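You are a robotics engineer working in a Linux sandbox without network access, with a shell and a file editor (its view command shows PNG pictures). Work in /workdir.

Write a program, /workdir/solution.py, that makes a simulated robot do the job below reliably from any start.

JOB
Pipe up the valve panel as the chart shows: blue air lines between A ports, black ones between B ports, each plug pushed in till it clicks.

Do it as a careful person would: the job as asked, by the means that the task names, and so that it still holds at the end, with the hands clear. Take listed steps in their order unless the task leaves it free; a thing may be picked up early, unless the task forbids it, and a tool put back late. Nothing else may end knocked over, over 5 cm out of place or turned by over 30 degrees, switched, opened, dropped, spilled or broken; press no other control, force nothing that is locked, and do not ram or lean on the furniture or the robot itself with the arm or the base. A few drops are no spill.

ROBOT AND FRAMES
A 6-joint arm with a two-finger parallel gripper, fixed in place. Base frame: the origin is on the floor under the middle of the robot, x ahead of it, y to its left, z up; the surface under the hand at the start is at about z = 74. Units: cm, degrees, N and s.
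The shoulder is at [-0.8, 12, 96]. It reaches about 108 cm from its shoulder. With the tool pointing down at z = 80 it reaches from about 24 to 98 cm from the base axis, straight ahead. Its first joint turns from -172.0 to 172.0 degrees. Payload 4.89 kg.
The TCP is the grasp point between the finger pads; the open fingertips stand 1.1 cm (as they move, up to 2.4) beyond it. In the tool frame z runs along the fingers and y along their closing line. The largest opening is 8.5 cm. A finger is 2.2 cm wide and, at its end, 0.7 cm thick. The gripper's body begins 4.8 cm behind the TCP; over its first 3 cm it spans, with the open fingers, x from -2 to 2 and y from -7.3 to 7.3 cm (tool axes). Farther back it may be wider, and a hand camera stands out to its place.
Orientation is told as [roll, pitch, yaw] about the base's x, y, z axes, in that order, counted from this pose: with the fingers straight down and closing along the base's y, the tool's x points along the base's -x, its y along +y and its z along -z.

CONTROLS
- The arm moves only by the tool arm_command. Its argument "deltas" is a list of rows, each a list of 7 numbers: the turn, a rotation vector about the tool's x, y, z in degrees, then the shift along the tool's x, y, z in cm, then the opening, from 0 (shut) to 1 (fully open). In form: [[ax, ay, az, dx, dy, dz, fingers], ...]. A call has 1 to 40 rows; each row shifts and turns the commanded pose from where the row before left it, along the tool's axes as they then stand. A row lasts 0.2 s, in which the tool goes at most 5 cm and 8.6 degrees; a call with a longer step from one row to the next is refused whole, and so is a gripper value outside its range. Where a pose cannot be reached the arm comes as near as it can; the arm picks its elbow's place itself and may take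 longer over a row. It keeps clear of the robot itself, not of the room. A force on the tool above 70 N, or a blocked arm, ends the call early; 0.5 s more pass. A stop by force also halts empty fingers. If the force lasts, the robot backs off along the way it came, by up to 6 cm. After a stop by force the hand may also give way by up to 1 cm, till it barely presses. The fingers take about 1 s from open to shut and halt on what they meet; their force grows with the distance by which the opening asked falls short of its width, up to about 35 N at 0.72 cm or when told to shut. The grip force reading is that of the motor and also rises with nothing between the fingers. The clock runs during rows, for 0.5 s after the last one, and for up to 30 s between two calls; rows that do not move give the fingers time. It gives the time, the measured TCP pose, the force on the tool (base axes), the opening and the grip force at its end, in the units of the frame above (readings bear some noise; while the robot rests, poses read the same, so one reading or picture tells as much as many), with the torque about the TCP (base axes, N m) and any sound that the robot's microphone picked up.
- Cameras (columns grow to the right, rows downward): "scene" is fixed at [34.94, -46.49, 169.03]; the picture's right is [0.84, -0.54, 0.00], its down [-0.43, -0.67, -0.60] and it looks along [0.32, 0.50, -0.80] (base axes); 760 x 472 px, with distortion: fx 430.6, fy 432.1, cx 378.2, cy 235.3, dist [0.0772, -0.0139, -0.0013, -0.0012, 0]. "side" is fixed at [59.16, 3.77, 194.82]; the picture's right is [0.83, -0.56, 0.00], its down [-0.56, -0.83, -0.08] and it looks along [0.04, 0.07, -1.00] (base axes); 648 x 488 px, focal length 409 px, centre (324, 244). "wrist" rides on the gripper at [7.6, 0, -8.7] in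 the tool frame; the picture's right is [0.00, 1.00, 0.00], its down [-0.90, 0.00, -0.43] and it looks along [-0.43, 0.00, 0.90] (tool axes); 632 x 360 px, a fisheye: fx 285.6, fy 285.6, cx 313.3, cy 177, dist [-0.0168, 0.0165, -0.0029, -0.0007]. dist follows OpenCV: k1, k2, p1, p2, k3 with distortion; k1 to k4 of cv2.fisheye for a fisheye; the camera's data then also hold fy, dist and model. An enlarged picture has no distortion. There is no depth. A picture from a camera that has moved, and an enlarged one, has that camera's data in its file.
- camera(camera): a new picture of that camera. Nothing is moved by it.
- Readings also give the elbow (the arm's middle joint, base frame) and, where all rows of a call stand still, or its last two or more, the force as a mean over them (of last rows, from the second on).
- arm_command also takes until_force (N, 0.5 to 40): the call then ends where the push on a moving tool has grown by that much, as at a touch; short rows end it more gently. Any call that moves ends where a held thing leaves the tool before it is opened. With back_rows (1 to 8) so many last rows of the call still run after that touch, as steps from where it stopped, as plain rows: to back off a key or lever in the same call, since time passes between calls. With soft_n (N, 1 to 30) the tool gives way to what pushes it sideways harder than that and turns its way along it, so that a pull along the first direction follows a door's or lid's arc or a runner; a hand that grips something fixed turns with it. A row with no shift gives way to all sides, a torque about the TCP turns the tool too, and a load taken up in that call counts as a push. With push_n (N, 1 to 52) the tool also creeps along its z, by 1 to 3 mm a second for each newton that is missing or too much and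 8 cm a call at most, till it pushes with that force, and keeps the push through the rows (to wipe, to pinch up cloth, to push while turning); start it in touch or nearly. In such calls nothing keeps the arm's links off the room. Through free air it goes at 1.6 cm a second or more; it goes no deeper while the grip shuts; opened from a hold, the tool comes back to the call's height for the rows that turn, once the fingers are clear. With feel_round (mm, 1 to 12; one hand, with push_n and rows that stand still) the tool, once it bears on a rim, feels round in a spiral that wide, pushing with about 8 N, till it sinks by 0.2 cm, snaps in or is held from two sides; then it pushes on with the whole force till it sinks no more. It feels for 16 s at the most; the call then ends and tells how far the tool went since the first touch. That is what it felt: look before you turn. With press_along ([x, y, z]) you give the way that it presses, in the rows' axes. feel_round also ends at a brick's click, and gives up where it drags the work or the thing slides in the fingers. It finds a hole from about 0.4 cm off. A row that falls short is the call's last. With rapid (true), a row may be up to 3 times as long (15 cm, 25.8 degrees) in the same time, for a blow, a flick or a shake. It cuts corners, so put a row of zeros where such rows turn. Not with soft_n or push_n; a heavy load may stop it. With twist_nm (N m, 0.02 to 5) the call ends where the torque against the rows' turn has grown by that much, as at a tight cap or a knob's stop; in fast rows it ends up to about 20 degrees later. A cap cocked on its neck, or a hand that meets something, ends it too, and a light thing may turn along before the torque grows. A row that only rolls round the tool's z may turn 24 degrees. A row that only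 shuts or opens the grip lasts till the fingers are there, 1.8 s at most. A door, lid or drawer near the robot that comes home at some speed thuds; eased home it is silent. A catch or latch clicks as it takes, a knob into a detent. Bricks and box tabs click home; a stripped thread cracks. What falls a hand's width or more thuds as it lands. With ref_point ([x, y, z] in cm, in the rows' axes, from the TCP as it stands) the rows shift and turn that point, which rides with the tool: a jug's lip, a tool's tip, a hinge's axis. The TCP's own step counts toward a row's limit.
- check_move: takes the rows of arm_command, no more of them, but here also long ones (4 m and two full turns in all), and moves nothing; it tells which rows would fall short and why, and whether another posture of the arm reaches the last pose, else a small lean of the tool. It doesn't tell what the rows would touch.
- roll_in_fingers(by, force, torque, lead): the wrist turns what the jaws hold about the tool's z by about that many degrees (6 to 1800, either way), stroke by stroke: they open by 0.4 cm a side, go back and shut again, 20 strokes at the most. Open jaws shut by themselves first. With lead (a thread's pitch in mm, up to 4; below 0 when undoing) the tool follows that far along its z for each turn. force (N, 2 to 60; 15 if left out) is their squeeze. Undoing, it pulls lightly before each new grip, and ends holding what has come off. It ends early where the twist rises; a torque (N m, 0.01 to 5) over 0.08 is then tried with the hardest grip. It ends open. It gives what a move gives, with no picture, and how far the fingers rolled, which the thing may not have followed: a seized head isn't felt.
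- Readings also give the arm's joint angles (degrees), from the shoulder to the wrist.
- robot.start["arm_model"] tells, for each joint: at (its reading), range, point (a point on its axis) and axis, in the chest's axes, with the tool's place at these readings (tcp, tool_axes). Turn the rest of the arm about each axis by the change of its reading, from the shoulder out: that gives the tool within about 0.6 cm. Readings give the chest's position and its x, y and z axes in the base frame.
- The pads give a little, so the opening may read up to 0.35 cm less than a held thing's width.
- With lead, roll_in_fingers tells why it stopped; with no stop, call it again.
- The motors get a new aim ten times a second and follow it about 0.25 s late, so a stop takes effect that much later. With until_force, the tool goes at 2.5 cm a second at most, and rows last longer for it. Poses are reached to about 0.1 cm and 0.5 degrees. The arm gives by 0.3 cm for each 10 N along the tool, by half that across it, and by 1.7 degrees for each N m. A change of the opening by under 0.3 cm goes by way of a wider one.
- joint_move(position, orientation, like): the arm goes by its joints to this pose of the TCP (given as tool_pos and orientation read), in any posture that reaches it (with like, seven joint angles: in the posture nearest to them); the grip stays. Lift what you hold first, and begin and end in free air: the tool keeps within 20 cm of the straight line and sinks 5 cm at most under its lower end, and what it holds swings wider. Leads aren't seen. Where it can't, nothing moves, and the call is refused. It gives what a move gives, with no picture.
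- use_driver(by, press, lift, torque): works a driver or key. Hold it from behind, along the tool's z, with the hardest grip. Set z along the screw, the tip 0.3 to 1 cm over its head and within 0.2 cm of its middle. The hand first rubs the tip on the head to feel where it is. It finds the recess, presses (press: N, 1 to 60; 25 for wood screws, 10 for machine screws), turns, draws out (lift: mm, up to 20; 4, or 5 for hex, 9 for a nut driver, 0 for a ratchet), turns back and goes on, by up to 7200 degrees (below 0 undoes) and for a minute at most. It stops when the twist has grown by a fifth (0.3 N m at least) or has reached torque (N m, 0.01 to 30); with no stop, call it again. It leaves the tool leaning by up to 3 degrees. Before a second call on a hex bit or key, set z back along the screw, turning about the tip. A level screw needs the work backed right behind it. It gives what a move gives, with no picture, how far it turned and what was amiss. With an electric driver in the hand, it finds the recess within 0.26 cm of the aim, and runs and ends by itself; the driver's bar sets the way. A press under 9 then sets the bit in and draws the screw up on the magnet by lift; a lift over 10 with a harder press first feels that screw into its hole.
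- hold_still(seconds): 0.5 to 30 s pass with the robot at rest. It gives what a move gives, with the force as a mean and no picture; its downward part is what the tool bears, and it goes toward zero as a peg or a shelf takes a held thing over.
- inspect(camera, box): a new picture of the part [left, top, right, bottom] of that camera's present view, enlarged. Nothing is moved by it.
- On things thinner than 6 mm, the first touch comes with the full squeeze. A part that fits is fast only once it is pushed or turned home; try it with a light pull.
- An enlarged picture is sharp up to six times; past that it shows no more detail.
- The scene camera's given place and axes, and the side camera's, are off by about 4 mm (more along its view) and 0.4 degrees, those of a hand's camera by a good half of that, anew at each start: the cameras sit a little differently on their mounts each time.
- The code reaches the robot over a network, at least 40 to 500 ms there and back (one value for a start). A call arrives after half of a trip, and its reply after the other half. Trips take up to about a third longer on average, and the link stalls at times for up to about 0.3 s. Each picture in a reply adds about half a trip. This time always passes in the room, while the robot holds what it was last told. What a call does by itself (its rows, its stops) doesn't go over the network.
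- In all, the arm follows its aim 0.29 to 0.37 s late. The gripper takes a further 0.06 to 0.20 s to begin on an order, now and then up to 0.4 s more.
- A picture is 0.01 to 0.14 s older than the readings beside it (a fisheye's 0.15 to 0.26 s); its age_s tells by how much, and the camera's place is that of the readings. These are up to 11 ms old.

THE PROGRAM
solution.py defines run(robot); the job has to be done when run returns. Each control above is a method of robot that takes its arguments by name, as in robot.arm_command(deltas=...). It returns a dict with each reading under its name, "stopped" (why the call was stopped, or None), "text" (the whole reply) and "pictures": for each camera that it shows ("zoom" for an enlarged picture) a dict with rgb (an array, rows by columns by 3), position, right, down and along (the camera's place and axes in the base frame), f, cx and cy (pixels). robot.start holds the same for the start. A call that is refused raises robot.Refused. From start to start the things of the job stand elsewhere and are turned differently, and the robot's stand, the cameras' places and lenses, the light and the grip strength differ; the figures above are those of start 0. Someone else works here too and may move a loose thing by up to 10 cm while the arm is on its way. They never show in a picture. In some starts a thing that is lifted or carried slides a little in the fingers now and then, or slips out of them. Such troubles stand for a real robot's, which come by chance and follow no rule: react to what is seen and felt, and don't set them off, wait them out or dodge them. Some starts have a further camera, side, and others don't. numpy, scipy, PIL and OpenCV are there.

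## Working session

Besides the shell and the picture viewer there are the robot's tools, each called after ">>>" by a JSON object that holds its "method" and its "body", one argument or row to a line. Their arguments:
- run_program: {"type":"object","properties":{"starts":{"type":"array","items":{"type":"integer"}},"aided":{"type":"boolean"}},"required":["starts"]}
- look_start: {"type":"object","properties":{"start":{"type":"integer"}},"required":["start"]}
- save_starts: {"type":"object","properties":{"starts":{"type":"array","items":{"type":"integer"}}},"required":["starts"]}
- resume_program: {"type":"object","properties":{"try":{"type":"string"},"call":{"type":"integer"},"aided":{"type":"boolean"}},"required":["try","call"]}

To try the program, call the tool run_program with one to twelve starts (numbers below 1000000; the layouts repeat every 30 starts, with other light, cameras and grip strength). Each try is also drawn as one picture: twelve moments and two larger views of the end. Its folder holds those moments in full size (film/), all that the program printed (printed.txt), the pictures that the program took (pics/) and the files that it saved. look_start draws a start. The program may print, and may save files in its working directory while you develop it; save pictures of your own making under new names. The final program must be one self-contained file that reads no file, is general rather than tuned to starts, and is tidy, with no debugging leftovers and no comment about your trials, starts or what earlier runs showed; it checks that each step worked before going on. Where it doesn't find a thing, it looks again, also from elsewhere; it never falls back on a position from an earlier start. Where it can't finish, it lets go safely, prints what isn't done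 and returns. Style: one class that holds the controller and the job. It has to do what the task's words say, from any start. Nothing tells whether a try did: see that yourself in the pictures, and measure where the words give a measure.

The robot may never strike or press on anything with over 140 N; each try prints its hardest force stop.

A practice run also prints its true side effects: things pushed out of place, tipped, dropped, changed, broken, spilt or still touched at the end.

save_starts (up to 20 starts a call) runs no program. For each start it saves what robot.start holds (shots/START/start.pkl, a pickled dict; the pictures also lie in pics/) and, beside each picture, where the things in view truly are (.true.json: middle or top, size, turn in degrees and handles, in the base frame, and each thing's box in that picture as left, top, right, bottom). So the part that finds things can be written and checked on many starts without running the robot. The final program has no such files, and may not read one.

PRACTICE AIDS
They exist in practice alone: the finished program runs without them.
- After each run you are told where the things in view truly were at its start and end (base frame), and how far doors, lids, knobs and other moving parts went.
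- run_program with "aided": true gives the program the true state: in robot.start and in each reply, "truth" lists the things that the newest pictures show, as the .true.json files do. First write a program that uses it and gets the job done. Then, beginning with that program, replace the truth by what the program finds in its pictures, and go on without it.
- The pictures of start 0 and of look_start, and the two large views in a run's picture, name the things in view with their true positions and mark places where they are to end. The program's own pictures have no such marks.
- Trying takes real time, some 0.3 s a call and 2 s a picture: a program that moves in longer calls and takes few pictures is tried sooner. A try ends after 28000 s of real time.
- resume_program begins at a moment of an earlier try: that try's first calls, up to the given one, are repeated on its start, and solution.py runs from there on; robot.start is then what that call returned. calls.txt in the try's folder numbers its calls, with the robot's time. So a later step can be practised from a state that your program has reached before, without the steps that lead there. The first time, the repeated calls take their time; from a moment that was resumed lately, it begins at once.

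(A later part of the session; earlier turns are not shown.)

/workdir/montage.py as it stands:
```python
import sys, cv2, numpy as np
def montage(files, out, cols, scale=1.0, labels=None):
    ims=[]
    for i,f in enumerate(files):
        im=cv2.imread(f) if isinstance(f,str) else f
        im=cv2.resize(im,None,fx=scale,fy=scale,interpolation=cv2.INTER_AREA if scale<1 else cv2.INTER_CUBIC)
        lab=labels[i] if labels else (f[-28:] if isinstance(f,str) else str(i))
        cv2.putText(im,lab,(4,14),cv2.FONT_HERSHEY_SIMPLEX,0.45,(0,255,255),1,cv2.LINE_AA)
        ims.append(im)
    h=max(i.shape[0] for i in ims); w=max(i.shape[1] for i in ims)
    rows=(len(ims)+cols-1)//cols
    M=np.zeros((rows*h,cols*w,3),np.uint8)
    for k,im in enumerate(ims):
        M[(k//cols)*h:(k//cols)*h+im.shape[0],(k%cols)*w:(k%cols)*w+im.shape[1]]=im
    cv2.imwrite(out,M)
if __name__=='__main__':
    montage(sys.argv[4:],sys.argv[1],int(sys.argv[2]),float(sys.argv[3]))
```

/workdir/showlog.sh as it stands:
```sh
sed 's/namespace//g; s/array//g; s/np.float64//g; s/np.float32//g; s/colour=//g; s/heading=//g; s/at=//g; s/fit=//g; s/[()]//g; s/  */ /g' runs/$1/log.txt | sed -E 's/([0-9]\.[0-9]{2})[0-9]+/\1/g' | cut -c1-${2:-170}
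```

View /workdir/tmp/m.png

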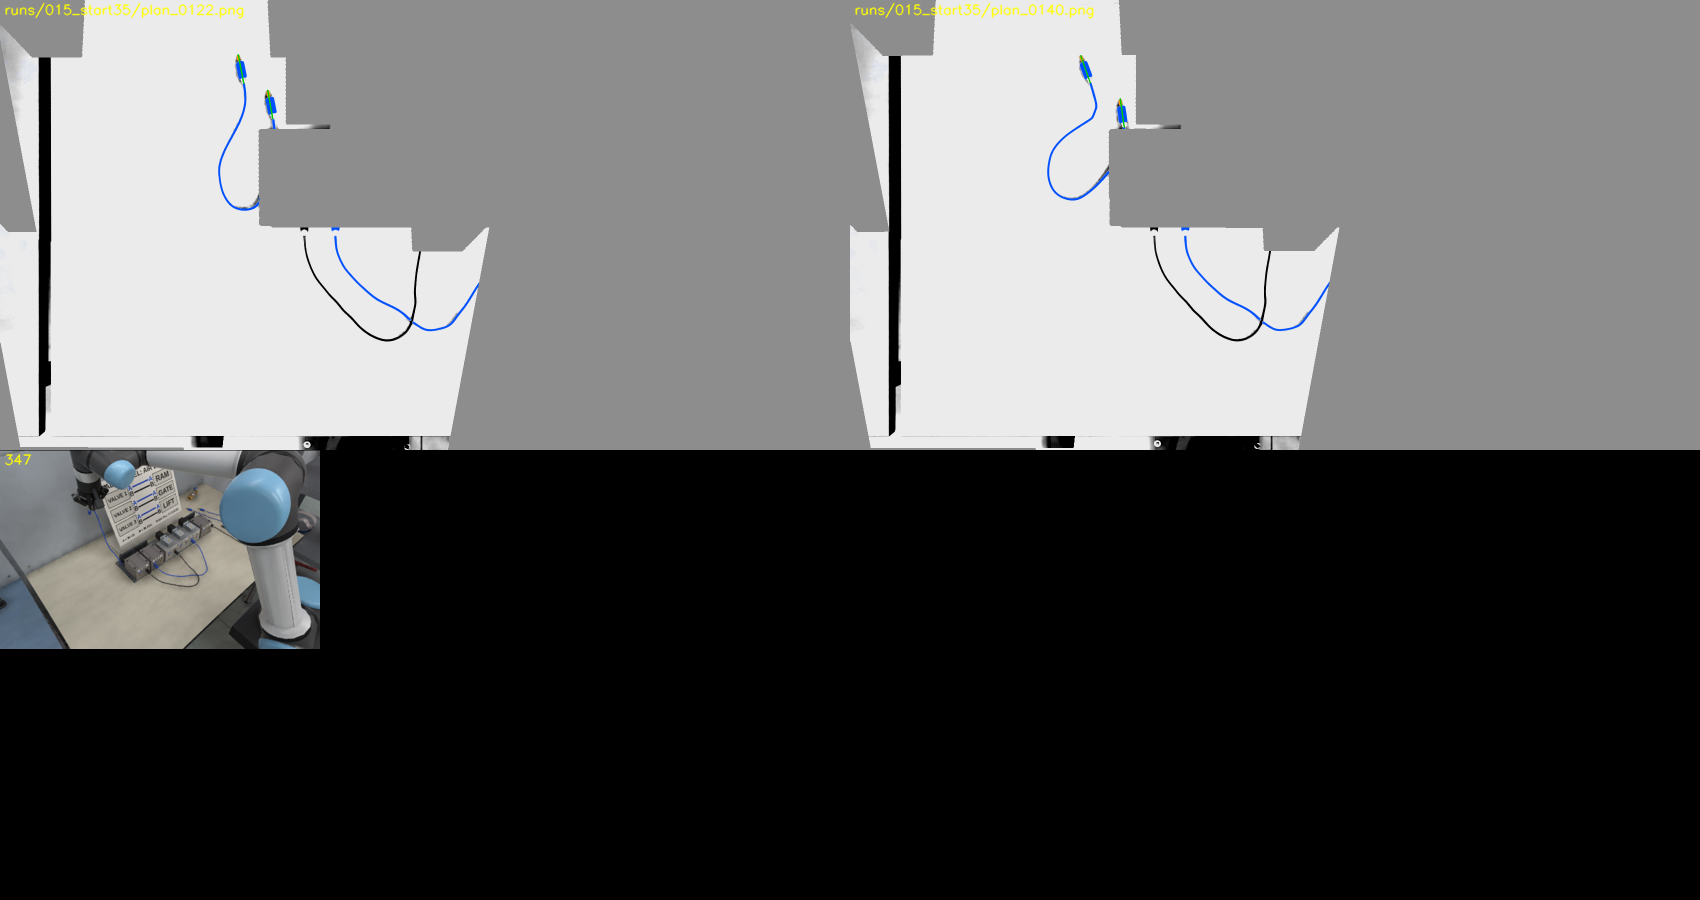

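>>> {"method": "run_program", "body": {
  "starts": [42,43,44,45,46,47,48,49,50,53,54,55]
}}

```text
start 42: the program ran to its end; ended at 912 s after 373 calls; force stops 0; side effects: none; picture: runs/016_start42/film.png
truly, at the start (base frame, cm): blue air line middle [74.1, 53.8, 74.2]; blue air plug middle [89.0, 51.4, 74.6], turned -103.0 degrees; blue air plug middle [81.6, 49.6, 74.6], turned -110.0 degrees; black air line middle [64.3, 51.8, 74.3]; black air plug middle [76.2, 44.6, 74.6], turned -132.0 degrees; black air plug middle [71.4, 45.2, 74.6], turned -126.0 degrees; blue air line middle [61.3, 40.9, 74.2]; blue air plug middle [75.9, 37.7, 74.6], turned -108.0 degrees; blue air plug middle [68.7, 36.3, 74.6], turned -108.0 degrees; black air line middle [66.8, -22.6, 74.7]; black air plug middle [81.7, -23.0, 74.6], turned -100.0 degrees; black air plug middle [74.7, -25.3, 74.6], turned -101.0 degrees; blue air line middle [58.9, -26.5, 74.2]; blue air plug middle [73.6, -29.4, 74.6], turned -107.0 degrees; blue air plug middle [66.4, -30.9, 74.6], turned -107.0 degrees; black air line middle [75.4, -38.8, 74.2]
truly, at the end (base frame, cm): blue air line middle [50.6, 17.5, 75.7]; blue air plug middle [61.4, 27.9, 77.6], turned -90.0 degrees; blue air plug middle [61.4, 10.4, 77.6], turned -90.0 degrees; black air line middle [50.7, 13.8, 75.4]; black air plug middle [61.5, 24.1, 77.6], turned -90.0 degrees; black air plug middle [61.5, 6.6, 77.6], turned -90.0 degrees; blue air line middle [52.0, 8.2, 75.5]; blue air plug middle [61.5, -5.0, 77.6], turned -90.0 degrees; blue air plug middle [61.5, 19.5, 77.6], turned 90.0 degrees; black air line middle [52.1, 3.6, 76.3]; black air plug middle [61.5, -8.8, 77.6], turned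 90.0 degrees; black air plug middle [61.5, 15.7, 77.6], turned -90.0 degrees; blue air line middle [50.7, -4.7, 76.3]; blue air plug middle [61.5, -14.1, 77.6], turned 90.0 degrees; blue air plug middle [61.5, 2.7, 77.6], turned -90.0 degrees; black air line middle [50.6, -7.9, 76.1]
Setback: a move ended early (stopped in row 26: the held thing left the tool; the commanded pose is now the measured one).
All six air lines are plugged in as the chart shows.

start 43: the program ran to its end; ended at 935 s after 358 calls; force stops 0; side effects: none; picture: runs/016_start43/film.png
truly, at the start (base frame, cm): blue air line middle [70.7, 57.3, 74.2]; blue air plug middle [84.4, 51.4, 74.6], turned -119.0 degrees; blue air plug middle [77.1, 51.4, 74.6], turned -119.0 degrees; black air line middle [65.5, 48.8, 74.2]; black air plug middle [80.4, 45.0, 74.6], turned -102.0 degrees; black air plug middle [71.6, 43.3, 74.6], turned -117.0 degrees; blue air line middle [68.4, 39.9, 74.2]; blue air plug middle [83.2, 38.1, 74.6], turned -100.0 degrees; blue air plug middle [76.5, 36.2, 74.6], turned -103.0 degrees; black air line middle [72.2, -24.1, 74.2]; black air plug middle [87.0, -22.1, 74.6], turned -88.0 degrees; black air plug middle [80.6, -25.9, 74.6], turned -88.0 degrees; blue air line middle [59.7, -32.8, 74.2]; blue air plug middle [74.7, -32.9, 74.6], turned -95.0 degrees; blue air plug middle [67.9, -35.8, 74.6], turned -96.0 degrees; black air line middle [67.5, -43.1, 74.2]
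truly, at the end (base frame, cm): blue air line middle [51.6, 6.3, 75.6]; blue air plug middle [61.5, 19.5, 77.6], turned -90.0 degrees; blue air plug middle [61.5, -5.0, 77.6], turned -90.0 degrees; black air line middle [50.7, 13.8, 75.5]; black air plug middle [61.5, 24.1, 77.6], turned -90.0 degrees; black air plug middle [61.5, 6.6, 77.6], turned -90.0 degrees; blue air line middle [50.8, 20.8, 76.2]; blue air plug middle [61.5, 10.4, 77.6], turned -90.0 degrees; blue air plug middle [61.5, 27.9, 77.6], turned 90.0 degrees; black air line middle [51.2, -11.6, 76.9]; black air plug middle [61.5, -1.1, 77.6], turned 90.0 degrees; black air plug middle [61.5, -17.9, 77.6], turned -90.0 degrees; blue air line middle [50.5, -5.4, 75.9]; blue air plug middle [61.5, -14.1, 77.6], turned 90.0 degrees; blue air plug middle [61.5, 2.7, 77.6], turned -90.0 degrees; black air line middle [51.7, 3.5, 77.5]
All six air lines are plugged in as the chart shows.

start 44: the program ran to its end; ended at 894 s after 327 calls; force stops 0; side effects: none; picture: runs/016_start44/film.png
truly, at the start (base frame, cm): blue air line middle [49.0, 45.7, 74.3]; blue air plug middle [64.2, 46.1, 74.6], turned -93.0 degrees; blue air plug middle [56.9, 43.4, 74.6], turned -92.0 degrees; black air line middle [47.4, 40.5, 74.3]; black air plug middle [61.4, 35.6, 74.6], turned -114.0 degrees; black air plug middle [54.3, 34.9, 74.6], turned -116.0 degrees; blue air line middle [48.2, 25.5, 74.2]; blue air plug middle [62.6, 29.7, 74.6], turned -79.0 degrees; blue air plug middle [56.9, 25.0, 74.6], turned -79.0 degrees; black air line middle [60.3, -33.9, 74.2]; black air plug middle [75.3, -34.9, 74.6], turned -103.0 degrees; black air plug middle [68.1, -36.7, 74.6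], turned -102.0 degrees; blue air line middle [70.6, -40.1, 74.2]; blue air plug middle [84.7, -34.7, 74.6], turned -75.0 degrees; blue air plug middle [79.2, -39.9, 74.6], turned -76.0 degrees; black air line middle [63.9, -43.0, 74.4]
truly, at the end (base frame, cm): blue air line middle [45.6, 7.6, 75.6]; blue air plug middle [56.5, 17.9, 77.6], turned -90.0 degrees; blue air plug middle [56.5, 0.4, 77.6], turned -90.0 degrees; black air line middle [45.7, 3.7, 75.8]; black air plug middle [56.5, 14.1, 77.6], turned -90.0 degrees; black air plug middle [56.5, -3.4, 77.6], turned -90.0 degrees; blue air line middle [47.1, -1.7, 75.4]; blue air plug middle [56.5, -15.0, 77.6], turned -90.0 degrees; blue air plug middle [56.5, 9.5, 77.6], turned 90.0 degrees; black air line middle [46.1, -18.3, 76.6]; black air plug middle [56.5, -27.9, 77.6], turned 90.0 degrees; black air plug middle [56.5, -11.1, 77.6], turned -90.0 degrees; blue air line middle [45.5, -15.6, 76.3]; blue air plug middle [56.5, -24.1, 77.6], turned 90.0 degrees; blue air plug middle [56.5, -7.3, 77.6], turned -90.0 degrees; black air line middle [46.8, -6.3, 76.1]
All six air lines are plugged in as the chart shows.

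start 45: the program ran to its end; ended at 1382 s after 500 calls; force stops 0; side effects: none; picture: runs/016_start45/film.png
truly, at the start (base frame, cm): blue air line middle [65.9, 51.6, 74.2]; blue air plug middle [80.8, 53.5, 74.6], turned -89.0 degrees; blue air plug middle [74.3, 49.7, 74.6], turned -88.0 degrees; black air line middle [57.2, 46.2, 74.6]; black air plug middle [71.1, 42.5, 74.6], turned 79.0 degrees; black air plug middle [64.8, 42.3, 74.6], turned 58.0 degrees; blue air line middle [68.7, 34.1, 74.2]; blue air plug middle [82.7, 37.6, 74.6], turned -69.0 degrees; blue air plug middle [77.8, 32.0, 74.6], turned -69.0 degrees; black air line middle [51.3, -21.5, 74.2]; black air plug middle [65.5, -26.2, 74.6], turned -114.0 degrees; black air plug middle [58.2, -26.8, 74.6], turned -114.0 degrees; blue air line middle [51.7, -32.4, 74.2]; blue air plug middle [66.7, -31.4, 74.6], turned -91.0 degrees; blue air plug middle [60.1, -34.7, 74.6], turned -91.0 degrees; black air line middle [67.1, -32.0, 74.3]
truly, at the end (base frame, cm): blue air line middle [46.6, 6.3, 75.6]; blue air plug middle [56.5, 19.5, 77.6], turned -90.0 degrees; blue air plug middle [56.5, -5.0, 77.6], turned -90.0 degrees; black air line middle [45.8, 17.0, 75.8]; black air plug middle [56.5, 6.6, 77.6], turned 90.0 degrees; black air plug middle [56.5, 24.1, 77.6], turned 90.0 degrees; blue air line middle [48.8, 20.8, 76.6]; blue air plug middle [56.5, 27.9, 77.6], turned 87.0 degrees; blue air plug middle [56.5, 10.4, 77.6], turned 90.0 degrees; black air line middle [45.7, -8.8, 76.4]; black air plug middle [56.5, -17.9, 77.6], turned 90.0 degrees; black air plug middle [56.5, -1.1, 77.6], turned -90.0 degrees; blue air line middle [45.7, -4.9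, 76.4]; blue air plug middle [56.5, -14.1, 77.6], turned 90.0 degrees; blue air plug middle [56.5, 2.7, 77.6], turned -90.0 degrees; black air line middle [54.0, 1.4, 80.5]
All six air lines are plugged in as the chart shows.

start 46: the program ran to its end; ended at 773 s after 329 calls; force stops 0; side effects: none; picture: runs/016_start46/film.png
truly, at the start (base frame, cm): blue air line middle [14.4, 77.2, 74.2]; blue air plug middle [18.8, 91.6, 74.6], turned -23.0 degrees; blue air plug middle [19.4, 84.1, 74.6], turned -22.0 degrees; black air line middle [13.4, 66.1, 74.7]; black air plug middle [24.1, 76.4, 74.6], turned 140.0 degrees; black air plug middle [19.7, 70.9, 74.6], turned 118.0 degrees; blue air line middle [21.5, 66.9, 74.2]; blue air plug middle [29.5, 79.5, 74.6], turned -38.0 degrees; blue air plug middle [28.3, 72.2, 74.6], turned -38.0 degrees; black air line middle [58.8, 17.4, 74.4]; black air plug middle [69.4, 27.8, 74.6], turned -57.0 degrees; black air plug middle [66.4, 21.2, 74.6], turned -47.0 degrees; blue air line middle [60.7, 16.2, 74.3]; blue air plug middle [74.4, 21.6, 74.6], turned -76.0 degrees; blue air plug middle [69.7, 16.4, 74.6], turned -73.0 degrees; black air line middle [73.2, 13.5, 74.2]
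truly, at the end (base frame, cm): blue air line middle [35.6, 37.5, 75.3]; blue air plug middle [33.2, 53.7, 77.6], turned -45.0 degrees; blue air plug middle [50.6, 36.4, 77.6], turned -45.0 degrees; black air line middle [27.7, 43.9, 76.2]; black air plug middle [42.3, 44.6, 77.6], turned 135.0 degrees; black air plug middle [30.0, 57.0, 77.6], turned 135.0 degrees; blue air line middle [24.7, 47.6, 75.9]; blue air plug middle [39.7, 47.3, 77.6], turned -45.0 degrees; blue air plug middle [27.3, 59.7, 77.6], turned 136.0 degrees; black air line middle [45.6, 26.2, 76.5]; black air plug middle [59.7, 27.3, 77.6], turned 135.0 degrees; black air plug middle [47.8, 39.2, 77.6], turned -45.0 degrees; blue air line middle [43.3, 28.4, 76.2]; blue air plug middle [57.0, 30.0, 77.6], turned 135.0 degrees; blue air plug middle [45.1, 41.8, 77.6], turned -45.0 degrees; black air line middle [37.5, 35.7, 76.4]
All six air lines are plugged in as the chart shows.

start 47: the program ran to its end; ended at 851 s after 350 calls; force stops 0; side effects: none; picture: runs/016_start47/film.png
truly, at the start (base frame, cm): blue air line middle [54.6, 40.0, 74.2]; blue air plug middle [67.9, 46.8, 74.6], turned -68.0 degrees; blue air plug middle [63.2, 41.2, 74.6], turned -68.0 degrees; black air line middle [52.1, 32.6, 74.2]; black air plug middle [66.8, 35.5, 74.6], turned -84.0 degrees; black air plug middle [60.7, 31.4, 74.6], turned -84.0 degrees; blue air line middle [69.7, 24.8, 74.2]; blue air plug middle [83.9, 28.9, 74.6], turned -73.0 degrees; blue air plug middle [78.7, 23.7, 74.6], turned -73.0 degrees; black air line middle [56.9, -37.5, 74.2]; black air plug middle [71.6, -34.7, 74.6], turned -85.0 degrees; black air plug middle [65.5, -38.7, 74.6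], turned -85.0 degrees; blue air line middle [70.7, -44.2, 74.2]; blue air plug middle [83.2, -35.9, 74.6], turned -62.0 degrees; blue air plug middle [79.1, -42.0, 74.6], turned -62.0 degrees; black air line middle [58.9, -58.9, 74.2]
truly, at the end (base frame, cm): blue air line middle [46.6, -3.7, 75.4]; blue air plug middle [56.5, 9.5, 77.6], turned -90.0 degrees; blue air plug middle [56.5, -15.0, 77.6], turned -90.0 degrees; black air line middle [45.7, 3.9, 75.5]; black air plug middle [56.5, 14.1, 77.6], turned -89.0 degrees; black air plug middle [56.5, -3.4, 77.6], turned -90.0 degrees; blue air line middle [45.5, 8.3, 75.7]; blue air plug middle [56.5, 17.9, 77.6], turned -90.0 degrees; blue air plug middle [56.5, 0.4, 77.6], turned -90.0 degrees; black air line middle [46.8, -6.2, 76.2]; black air plug middle [56.4, -18.8, 77.6], turned 90.0 degrees; black air plug middle [56.5, 5.7, 77.6], turned -90.0 degrees; blue air line middle [51.6, -15.7, 76.3]; blue air plug middle [56.5, -7.3, 77.6], turned 90.0 degrees; blue air plug middle [56.5, -24.1, 77.6], turned 90.0 degrees; black air line middle [45.6, -19.2, 76.2]
All six air lines are plugged in as the chart shows.

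start 48: the program ran to its end; ended at 813 s after 317 calls; force stops 0; side effects: none; picture: runs/016_start48/film.png
truly, at the start (base frame, cm): blue air line middle [55.8, 60.3, 74.2]; blue air plug middle [69.5, 66.3, 74.6], turned -72.0 degrees; blue air plug middle [64.5, 60.9, 74.6], turned -72.0 degrees; black air line middle [57.4, 51.8, 74.2]; black air plug middle [72.1, 54.9, 74.6], turned -84.0 degrees; black air plug middle [66.0, 50.7, 74.6], turned -84.0 degrees; blue air line middle [66.4, 45.9, 74.2]; blue air plug middle [81.3, 46.9, 74.6], turned -91.0 degrees; blue air plug middle [74.7, 43.6, 74.6], turned -91.0 degrees; black air line middle [51.8, -12.6, 74.2]; black air plug middle [65.7, -18.2, 74.6], turned -117.0 degrees; black air plug middle [58.3, -18.3, 74.6], turned -117.0 degrees; blue air line middle [48.5, -19.7, 74.2]; blue air plug middle [62.8, -24.1, 74.6], turned -112.0 degrees; blue air plug middle [55.5, -24.9, 74.6], turned -113.0 degrees; black air line middle [70.4, -27.9, 74.2]
truly, at the end (base frame, cm): blue air line middle [46.6, 16.3, 75.5]; blue air plug middle [56.5, 29.5, 77.6], turned -90.0 degrees; blue air plug middle [56.5, 5.0, 77.6], turned -90.0 degrees; black air line middle [45.7, 23.7, 75.5]; black air plug middle [56.5, 34.1, 77.6], turned -90.0 degrees; black air plug middle [56.5, 16.6, 77.6], turned -90.0 degrees; blue air line middle [45.6, 27.6, 75.6]; blue air plug middle [56.5, 37.9, 77.6], turned -90.0 degrees; blue air plug middle [56.5, 20.4, 77.6], turned -91.0 degrees; black air line middle [46.8, 13.7, 77.6]; black air plug middle [56.5, 1.2, 77.6], turned 90.0 degrees; black air plug middle [56.5, 25.7, 77.6], turned -90.0 degrees; blue air line middle [45.7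, 5.0, 76.1]; blue air plug middle [56.5, -4.1, 77.6], turned 90.0 degrees; blue air plug middle [56.5, 12.7, 77.6], turned -90.0 degrees; black air line middle [45.8, 1.4, 76.5]
All six air lines are plugged in as the chart shows.

start 49: the program ran to its end; ended at 840 s after 336 calls; force stops 1, the hardest at 70 N; side effects: none; picture: runs/016_start49/film.png
truly, at the start (base frame, cm): blue air line middle [48.9, 43.3, 74.2]; blue air plug middle [63.4, 47.2, 74.6], turned -80.0 degrees; blue air plug middle [57.6, 42.6, 74.6], turned -80.0 degrees; black air line middle [59.6, 35.5, 74.4]; black air plug middle [74.4, 36.9, 74.6], turned -97.0 degrees; black air plug middle [67.9, 34.7, 74.7], turned -80.0 degrees; blue air line middle [60.3, 32.5, 74.4]; blue air plug middle [74.0, 26.3, 74.6], turned -120.0 degrees; blue air plug middle [66.5, 26.5, 74.6], turned -121.0 degrees; black air line middle [67.8, -34.4, 74.5]; black air plug middle [81.4, -29.9, 74.6], turned -68.0 degrees; black air plug middle [76.7, -35.6, 74.6], turned -68.0 degrees; blue air line middle [52.5, -38.0, 74.2]; blue air plug middle [67.2, -40.4, 74.6], turned -105.0 degrees; blue air plug middle [60.1, -42.1, 74.6], turned -105.0 degrees; black air line middle [62.8, -50.6, 74.2]
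truly, at the end (base frame, cm): blue air line middle [46.6, -3.7, 75.5]; blue air plug middle [56.5, 9.5, 77.6], turned -90.0 degrees; blue air plug middle [56.5, -15.0, 77.6], turned -90.0 degrees; black air line middle [45.7, 3.7, 75.6]; black air plug middle [56.5, 14.1, 77.6], turned -90.0 degrees; black air plug middle [56.5, -3.4, 77.6], turned -90.0 degrees; blue air line middle [45.7, 7.6, 75.6]; blue air plug middle [56.5, 17.9, 77.6], turned -90.0 degrees; blue air plug middle [56.5, 0.4, 77.6], turned -90.0 degrees; black air line middle [45.5, -19.3, 76.6]; black air plug middle [56.5, -27.9, 77.6], turned 90.0 degrees; black air plug middle [56.5, -11.1, 77.6], turned -90.0 degrees; blue air line middle [45.7, -14.9, 76.2]; blue air plug middle [56.5, -24.1, 77.6], turned 90.0 degrees; blue air plug middle [56.5, -7.3, 77.6], turned -90.0 degrees; black air line middle [46.8, -6.4, 77.9]
Setback: a move ended early (stopped in row 2: the force on the tool passed its limit at 70 N (the readings are from after the stop); the commanded pose is now the measured one).
All six air lines are plugged in as the chart shows.

start 50: the program ran to its end; ended at 998 s after 374 calls; force stops 0; side effects: none; picture: runs/016_start50/film.png
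truly, at the start (base frame, cm): blue air line middle [66.6, 41.6, 74.2]; blue air plug middle [81.6, 42.3, 74.6], turned -92.0 degrees; blue air plug middle [74.8, 39.0, 74.6], turned -94.0 degrees; black air line middle [51.6, 39.2, 74.2]; black air plug middle [65.2, 34.1, 74.6], turned -115.0 degrees; black air plug middle [59.5, 35.4, 74.6], turned -112.0 degrees; blue air line middle [63.5, 31.7, 74.2]; blue air plug middle [78.4, 30.4, 74.6], turned -100.0 degrees; blue air plug middle [71.4, 28.2, 74.6], turned -101.0 degrees; black air line middle [69.5, -36.8, 74.2]; black air plug middle [82.6, -30.8, 74.6], turned -59.0 degrees; black air plug middle [78.8, -37.2, 74.6], turned -59.0 degrees; blue air line middle [55.2, -44.4, 74.2]; blue air plug middle [69.5, -40.1, 74.6], turned -79.0 degrees; blue air plug middle [63.8, -44.9, 74.6], turned -79.0 degrees; black air line middle [56.6, -53.3, 74.2]
truly, at the end (base frame, cm): blue air line middle [45.6, 7.3, 75.8]; blue air plug middle [56.4, 17.9, 77.6], turned -90.0 degrees; blue air plug middle [56.5, 0.4, 77.6], turned -90.0 degrees; black air line middle [45.9, 7.1, 75.6]; black air plug middle [56.5, -3.4, 77.6], turned -90.0 degrees; black air plug middle [56.5, 14.1, 77.6], turned 90.0 degrees; blue air line middle [46.7, -3.6, 75.2]; blue air plug middle [56.5, 9.5, 77.6], turned -90.0 degrees; blue air plug middle [56.5, -15.0, 77.6], turned -90.0 degrees; black air line middle [45.6, -18.4, 76.2]; black air plug middle [56.5, -27.9, 77.6], turned 90.0 degrees; black air plug middle [56.5, -11.1, 77.6], turned -90.0 degrees; blue air line middle [45.6, -16.8, 75.3]; blue air plug middle [56.5, -7.3, 77.6], turned -90.0 degrees; blue air plug middle [56.5, -24.1, 77.6], turned -90.0 degrees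; black air line middle [47.0, -6.2, 76.5]
All six air lines are plugged in as the chart shows.

start 53: the program ran to its end; ended at 861 s after 339 calls; force stops 0; side effects: none; picture: runs/016_start53/film.png
truly, at the start (base frame, cm): blue air line middle [63.5, 43.0, 74.2]; blue air plug middle [77.0, 49.5, 74.6], turned -70.0 degrees; blue air plug middle [72.1, 44.0, 74.6], turned -70.0 degrees; black air line middle [69.1, 32.2, 74.4]; black air plug middle [83.4, 30.3, 74.6], turned -95.0 degrees; black air plug middle [76.7, 27.4, 74.6], turned -95.0 degrees; blue air line middle [59.3, 33.9, 74.2]; blue air plug middle [74.0, 36.5, 74.6], turned -85.0 degrees; blue air plug middle [67.8, 32.5, 74.6], turned -85.0 degrees; black air line middle [57.7, -31.9, 74.2]; black air plug middle [72.7, -29.6, 74.6], turned -85.0 degrees; black air plug middle [65.6, -32.1, 74.6], turned -79.0 degrees; blue air line middle [58.3, -36.2, 74.4]; blue air plug middle [73.2, -35.0, 74.6], turned -88.0 degrees; blue air plug middle [66.8, -38.5, 74.6], turned -93.0 degrees; black air line middle [58.0, -50.7, 74.2]
truly, at the end (base frame, cm): blue air line middle [46.6, 1.4, 75.4]; blue air plug middle [56.5, 14.5, 77.6], turned -90.0 degrees; blue air plug middle [56.5, -10.0, 77.6], turned -90.0 degrees; black air line middle [45.5, 9.9, 75.5]; black air plug middle [56.5, 19.1, 77.6], turned -90.0 degrees; black air plug middle [56.5, 1.6, 77.6], turned -90.0 degrees; blue air line middle [45.6, 12.8, 75.5]; blue air plug middle [56.5, 22.9, 77.6], turned -90.0 degrees; blue air plug middle [56.5, 5.4, 77.6], turned -90.0 degrees; black air line middle [45.7, -13.7, 76.4]; black air plug middle [56.5, -22.9, 77.6], turned 90.0 degrees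; black air plug middle [56.5, -6.1, 77.6], turned -90.0 degrees; blue air line middle [46.5, -9.5, 76.5]; blue air plug middle [56.5, -19.1, 77.6], turned 90.0 degrees; blue air plug middle [56.5, -2.3, 77.6], turned -90.0 degrees; black air line middle [46.5, -2.3, 75.7]
All six air lines are plugged in as the chart shows.

start 54: the program ran to its end; ended at 946 s after 365 calls; force stops 0; side effects: none; picture: runs/016_start54/film.png
truly, at the start (base frame, cm): blue air line middle [52.1, 54.0, 74.2]; blue air plug middle [66.4, 58.7, 74.6], turned -77.0 degrees; blue air plug middle [60.8, 53.8, 74.6], turned -77.0 degrees; black air line middle [64.9, 58.9, 74.3]; black air plug middle [78.7, 54.9, 74.6], turned -103.0 degrees; black air plug middle [71.6, 52.9, 74.6], turned -103.0 degrees; blue air line middle [66.6, 49.8, 74.2]; blue air plug middle [81.3, 46.5, 74.6], turned -118.0 degrees; blue air plug middle [73.9, 46.4, 74.6], turned -118.0 degrees; black air line middle [72.2, -13.7, 74.2]; black air plug middle [87.1, -12.6, 74.6], turned -94.0 degrees; black air plug middle [80.4, -15.5, 74.6], turned -94.0 degrees; blue air line middle [58.7, -24.4, 74.2]; blue air plug middle [73.5, -22.0, 74.6], turned -86.0 degrees; blue air plug middle [67.2, -26.0, 74.6], turned -86.0 degrees; black air line middle [66.9, -35.5, 74.2]
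truly, at the end (base frame, cm): blue air line middle [52.2, 18.2, 75.5]; blue air plug middle [61.5, 5.0, 77.6], turned -90.0 degrees; blue air plug middle [61.5, 29.5, 77.6], turned 90.0 degrees; black air line middle [50.5, 24.8, 75.5]; black air plug middle [61.5, 34.1, 77.6], turned -90.0 degrees; black air plug middle [61.5, 16.6, 77.6], turned -90.0 degrees; blue air line middle [51.0, 31.1, 75.9]; blue air plug middle [61.5, 20.4, 77.6], turned -90.0 degrees; blue air plug middle [61.5, 37.9, 77.6], turned 90.0 degrees; black air line middle [53.0, -0.4, 76.2]; black air plug middle [61.5, 8.9, 77.6], turned 91.0 degrees; black air plug middle [61.5, -7.9, 77.6], turned 90.0 degrees; blue air line middle [51.5, 5.9, 76.5]; blue air plug middle [61.5, -4.1, 77.6], turned 90.0 degrees; blue air plug middle [61.5, 12.7, 77.6], turned -90.0 degrees; black air line middle [51.5, 12.6, 75.6]
Setback: a move ended early (stopped in row 6: the held thing left the tool; the commanded pose is now the measured one).
All six air lines are plugged in as the chart shows.

start 55: the program did not end by itself; ended at 431 s after 166 calls; force stops 0; side effects: the physics blew up; vp blue line0 is still touched; vp black line0 is still touched; pressed on the robot itself with the arm or base; pressed on table with the arm or base; pressed on table frame with the arm or base; picture: runs/016_start55/film.png
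truly, at the start (base frame, cm): blue air line middle [55.5, 62.0, 74.2]; blue air plug middle [70.4, 60.7, 74.6], turned -100.0 degrees; blue air plug middle [63.4, 58.4, 74.6], turned -100.0 degrees; black air line middle [72.3, 41.2, 74.7]; black air plug middle [85.5, 44.2, 74.6], turned -63.0 degrees; black air plug middle [81.2, 38.1, 74.6], turned -63.0 degrees; blue air line middle [60.9, 48.7, 74.2]; blue air plug middle [75.1, 43.9, 74.6], turned -114.0 degrees; blue air plug middle [67.7, 43.4, 74.6], turned -114.0 degrees; black air line middle [72.9, -17.1, 74.7]; black air plug middle [87.7, -15.7, 74.6], turned -92.0 degrees; black air plug middle [81.1, -18.9, 74.6], turned -93.0 degrees; blue air line middle [62.9, -25.9, 74.2]; blue air plug middle [77.9, -25.5, 74.6], turned -94.0 degrees; blue air plug middle [71.1, -28.5, 74.6], turned -94.0 degrees; black air line middle [51.4, -31.7, 74.2]
```

```bash
cd /workdir; ls runs/016_start55 | grep -v "^plan_\|^close_"; sh showlog.sh 016_start55 200 | tail -32; tail -8 runs/016_start55/calls.txt | cut -c1-300; cat runs/016_start55/printed.txt | tail
```

```text
calls.txt
film
film.png
log.txt
pics
printed.txt
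solution.py
[92 235] push {'None', 'snap'} [-1.55 5.45 79.77] [-1.4 -0.2 -0.2] True
[93 237] pull [-1.58 5.46 79.75] [ 4.83 2.94 -1.65]
[100 0] trace 0 [ -2.09 4.9 180. ] 7.71
[100 0] mate 4 [0, [-17.4 , 23.52], 60.0, 0.95]
[100 0] costs 21.73 1.09
[100 0] draw in [-20.8 18. 76.5 56. 0. ] 35.0 [-17.18 31.82] 11.89
[105 263] pinch [-20.8 18. 76.5 56. 0. ] [-20.69 17.96 76.67] 0.28 [-0.24 -0.12 0.21] 44.3
[112 0] trace 0 [ -2.1 4.92 180. ] 4.94
[112 0] mate 4 [0, [-14.68, 32.14], 73.0, 0.99]
[112 0] costs 0.02 1.48
[114 0] pick 0, [-14.64, 32.12], 73.0, 1.0 0.00, 0.0 [-14.85 31.45 76.5 73. 0. ]
[119 304] shut 1.41 [-14.82 31.43 76.58] [-0.53 0.24 3.51]
[122 0] hold 1.74 2.58 0.84
[125 314] pre 0 [-1.81 22.95 79.56 0. 0. ] [-3.45 22.98 79.55] 1.41
[126 318] push {'None', 'snap'} [-1.84 22.95 79.55] [-1.8 -0.7 -0.7] True
[127 320] pull [-1.87 22.95 79.51] [ 7.59 1.85 -3.61]
[136 0] trace 1 [-17.58 17.56 249. ] 40.0
[136 0] options [3.9, 1, [-16.76, 19.71], 10.6, 1, 'hose']
[136 0] line 1, 5 5 [-6.67, 1, 5, [-18. , 29.6], 2.51, -1, 1, [-20. , -0.9]]
[138 0] pick 1, [-16.71, 19.53], 68.0, 0.91 0.13, 0.0 [-16.97 18.88 76.75 68. 0. ]
[141 348] shut 1.22 [-16.91 18.92 76.93] [-1. 0.6 3.6]
[141 348] top [-16.86 18.88 137.9 0. 0. ]
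[147 386] laid [-18. 29.6] [-13.7 29.6 115.9 0. 0. ] 1.22
[149 0] hold 2.06 2.9 0.83
[149 0] put down [-10. 18. 76.5 -0. 0. ]
[159 0] trace 1 [-14.78 12.1 244. ] 11.11
[159 0] options [-0.1, 1, [-13.77, 14.17], 3.8, 1, [-17.43, 5.56], 8.2, 1, 'hose']
[159 0] line 1, 5 5 [-6.67, 1, 5, [-18. , 29.6], 2.33, -1, 1, [-20. , -0.9]]
[161 0] pick 1, [-13.21, 14.18], 71.0, 0.90 0.0, 0.0 [-13.44 13.52 76.5 71. 0. ]
[164 424] shut 1.42 [-13.44 13.64 76.57] [-0.24 -0.2 1.14]
[164 424] top [-13.42 13.65 137.9 0. 0. ]
[166 431] snag stopped in row 1: the simulation cannot go on; the commanded pose is now the measured one [-40.54 -8.96 101.18] [-2466.43 221.53 2243. ]
159 409.1 s inspect
160 417.0 s arm_command
161 417.2 s inspect
162 420.1 s arm_command
163 422.2 s arm_command
164 424.1 s arm_command
165 425.5 s arm_command
166 431.2 s arm_command
```

View /workdir/runs/016_start55/film.png

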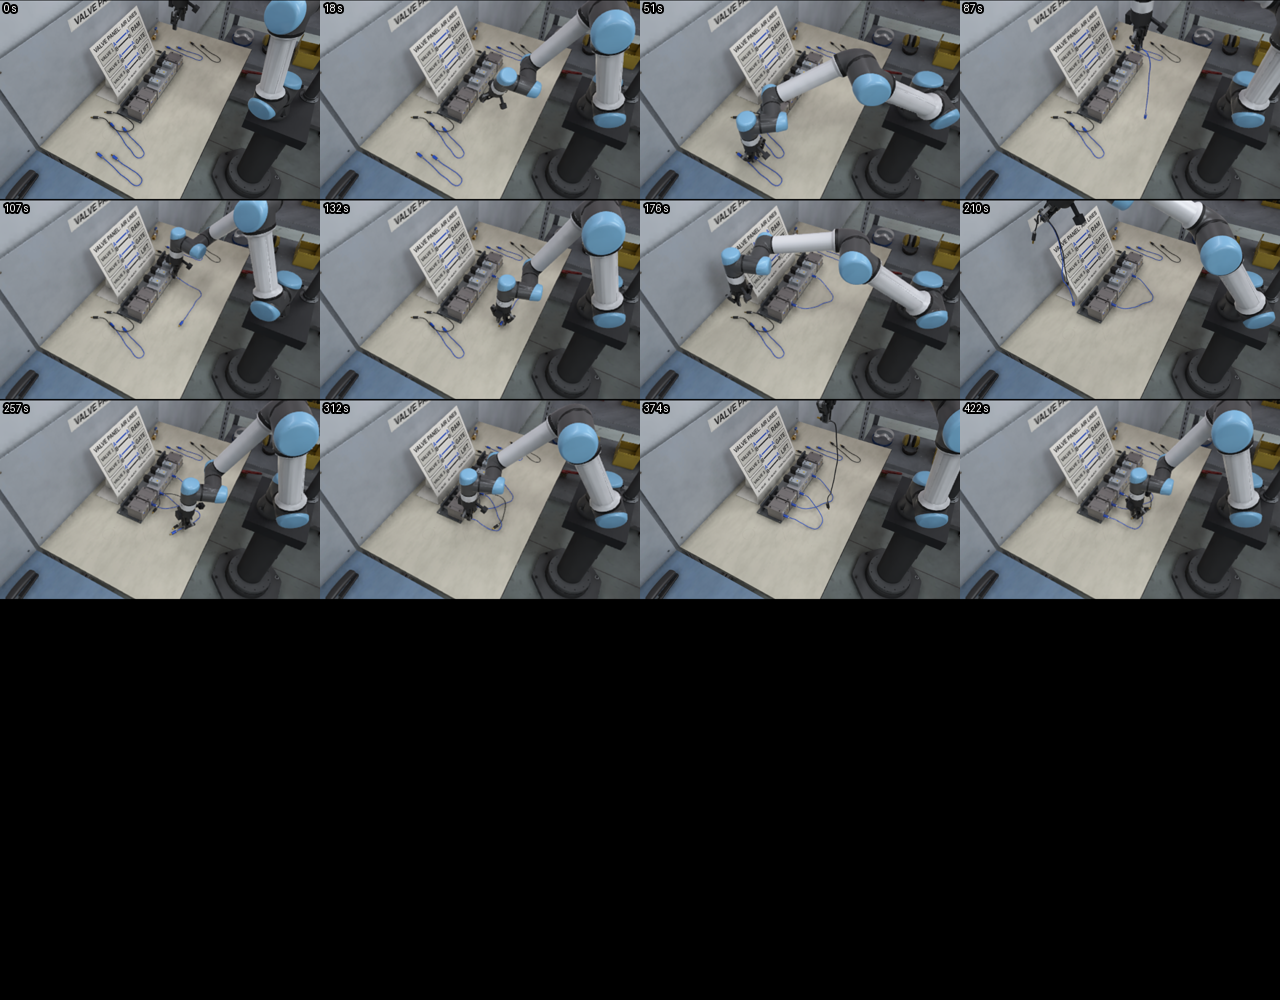

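```bash
cd /workdir; ls runs/016_start55/pics | tail -30 | tr '\n' ' '; ls runs/016_start55/*.png | tr '\n' ' '; sh showlog.sh 016_start55 200 | head -40 | tail -22; python3 - <<'EOF'
import cv2,glob
from montage import montage
fs=sorted(glob.glob('runs/016_start55/plan_*.png'))
ims=[cv2.imread(f)[50:850,100:1100] for f in fs]
montage(ims,'tmp/m.png',3,0.6,[f[-8:] for f in fs])
EOF
```

```text
135_zoom.json 135_zoom.png 137_zoom.json 137_zoom.png 140_zoom.json 140_zoom.png 148_zoom.json 148_zoom.png 159_zoom.json 159_zoom.png 162_zoom.json 162_zoom.png 164_zoom.json 164_zoom.png 166_zoom.json 166_zoom.png 174_scene.json 174_scene.png 176_scene.json 176_scene.png 179_zoom.json 179_zoom.png 186_zoom.json 186_zoom.png 188_zoom.json 188_zoom.png 190_zoom.json 190_zoom.png 192_zoom.json 192_zoom.png runs/016_start55/close_0025.png runs/016_start55/close_0050.png runs/016_start55/close_0076.png runs/016_start55/close_0114.png runs/016_start55/close_0138.png runs/016_start55/close_0161.png runs/016_start55/film.png runs/016_start55/plan_0023.png runs/016_start55/plan_0048.png runs/016_start55/plan_0074.png runs/016_start55/plan_0100.png runs/016_start55/plan_0112.png runs/016_start55/plan_0136.png runs/016_start55/plan_0159.png [48 0] costs 0.07 1.42
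[50 0] pick 0, [-18.27, 16.5 ], 84.0, 0.99 3.29e-06, 0.0 [-18.35 15.81 76.5 84. 0. ]
[56 136] shut 1.4 [-18.37 15.74 76.57] [-0.45 0.07 1.61]
[59 0] hold 1.74 2.58 0.84
[63 148] pre 2 [-1.87 14.55 79.48 0. 0. ] [-3.61 14.54 79.41] 1.4
[64 152] push {'None', 'snap'} [-1.86 14.55 79.56] [-2.9 1.8 2.7] True
[65 153] pull [-1.91 14.55 79.52] [ 8.62 2.41 -1.58]
[74 0] trace 0 [ 3.1 34.34 156. ] 6.28
[74 0] trace 1 [ 20.94 33.18 206. ] 6.78
[74 0] options [6.2, 0, [ 5.21, 33.41], 5.7, 0, [12.61, 33.92], 11.9, 0, 'hose', 7.6, 1, 'hose']
[74 0] line 0, 4 4 [-6.67, 1, 4, [-18. , 31.4], 0.29, -1, 0, [-24. , 2.9]]
[76 0] pick 0, [12.54, 33.96], -24.0, 1.0 0.03, 0.0 [ 11.9 34.25 76.75 -24. 0. ]
[81 185] shut 1.41 [11.98 34.19 76.74] [ 0.16 -0.08 0.26]
[81 185] top [ 11.88 34.37 137.9 0. -40. ]
[87 225] laid [-18. 31.4] [-13.7 31.4 115.9 0. 0. ] 1.41
[89 0] hold 1.54 2.38 0.83
[91 231] pre 4 [-1.68 5.45 79.72 0. 0. ] [-3.38 5.45 79.75] 1.41
[92 235] push {'None', 'snap'} [-1.55 5.45 79.77] [-1.4 -0.2 -0.2] True
[93 237] pull [-1.58 5.46 79.75] [ 4.83 2.94 -1.65]
[100 0] trace 0 [ -2.09 4.9 180. ] 7.71
[100 0] mate 4 [0, [-17.4 , 23.52], 60.0, 0.95]
[100 0] costs 21.73 1.09
```

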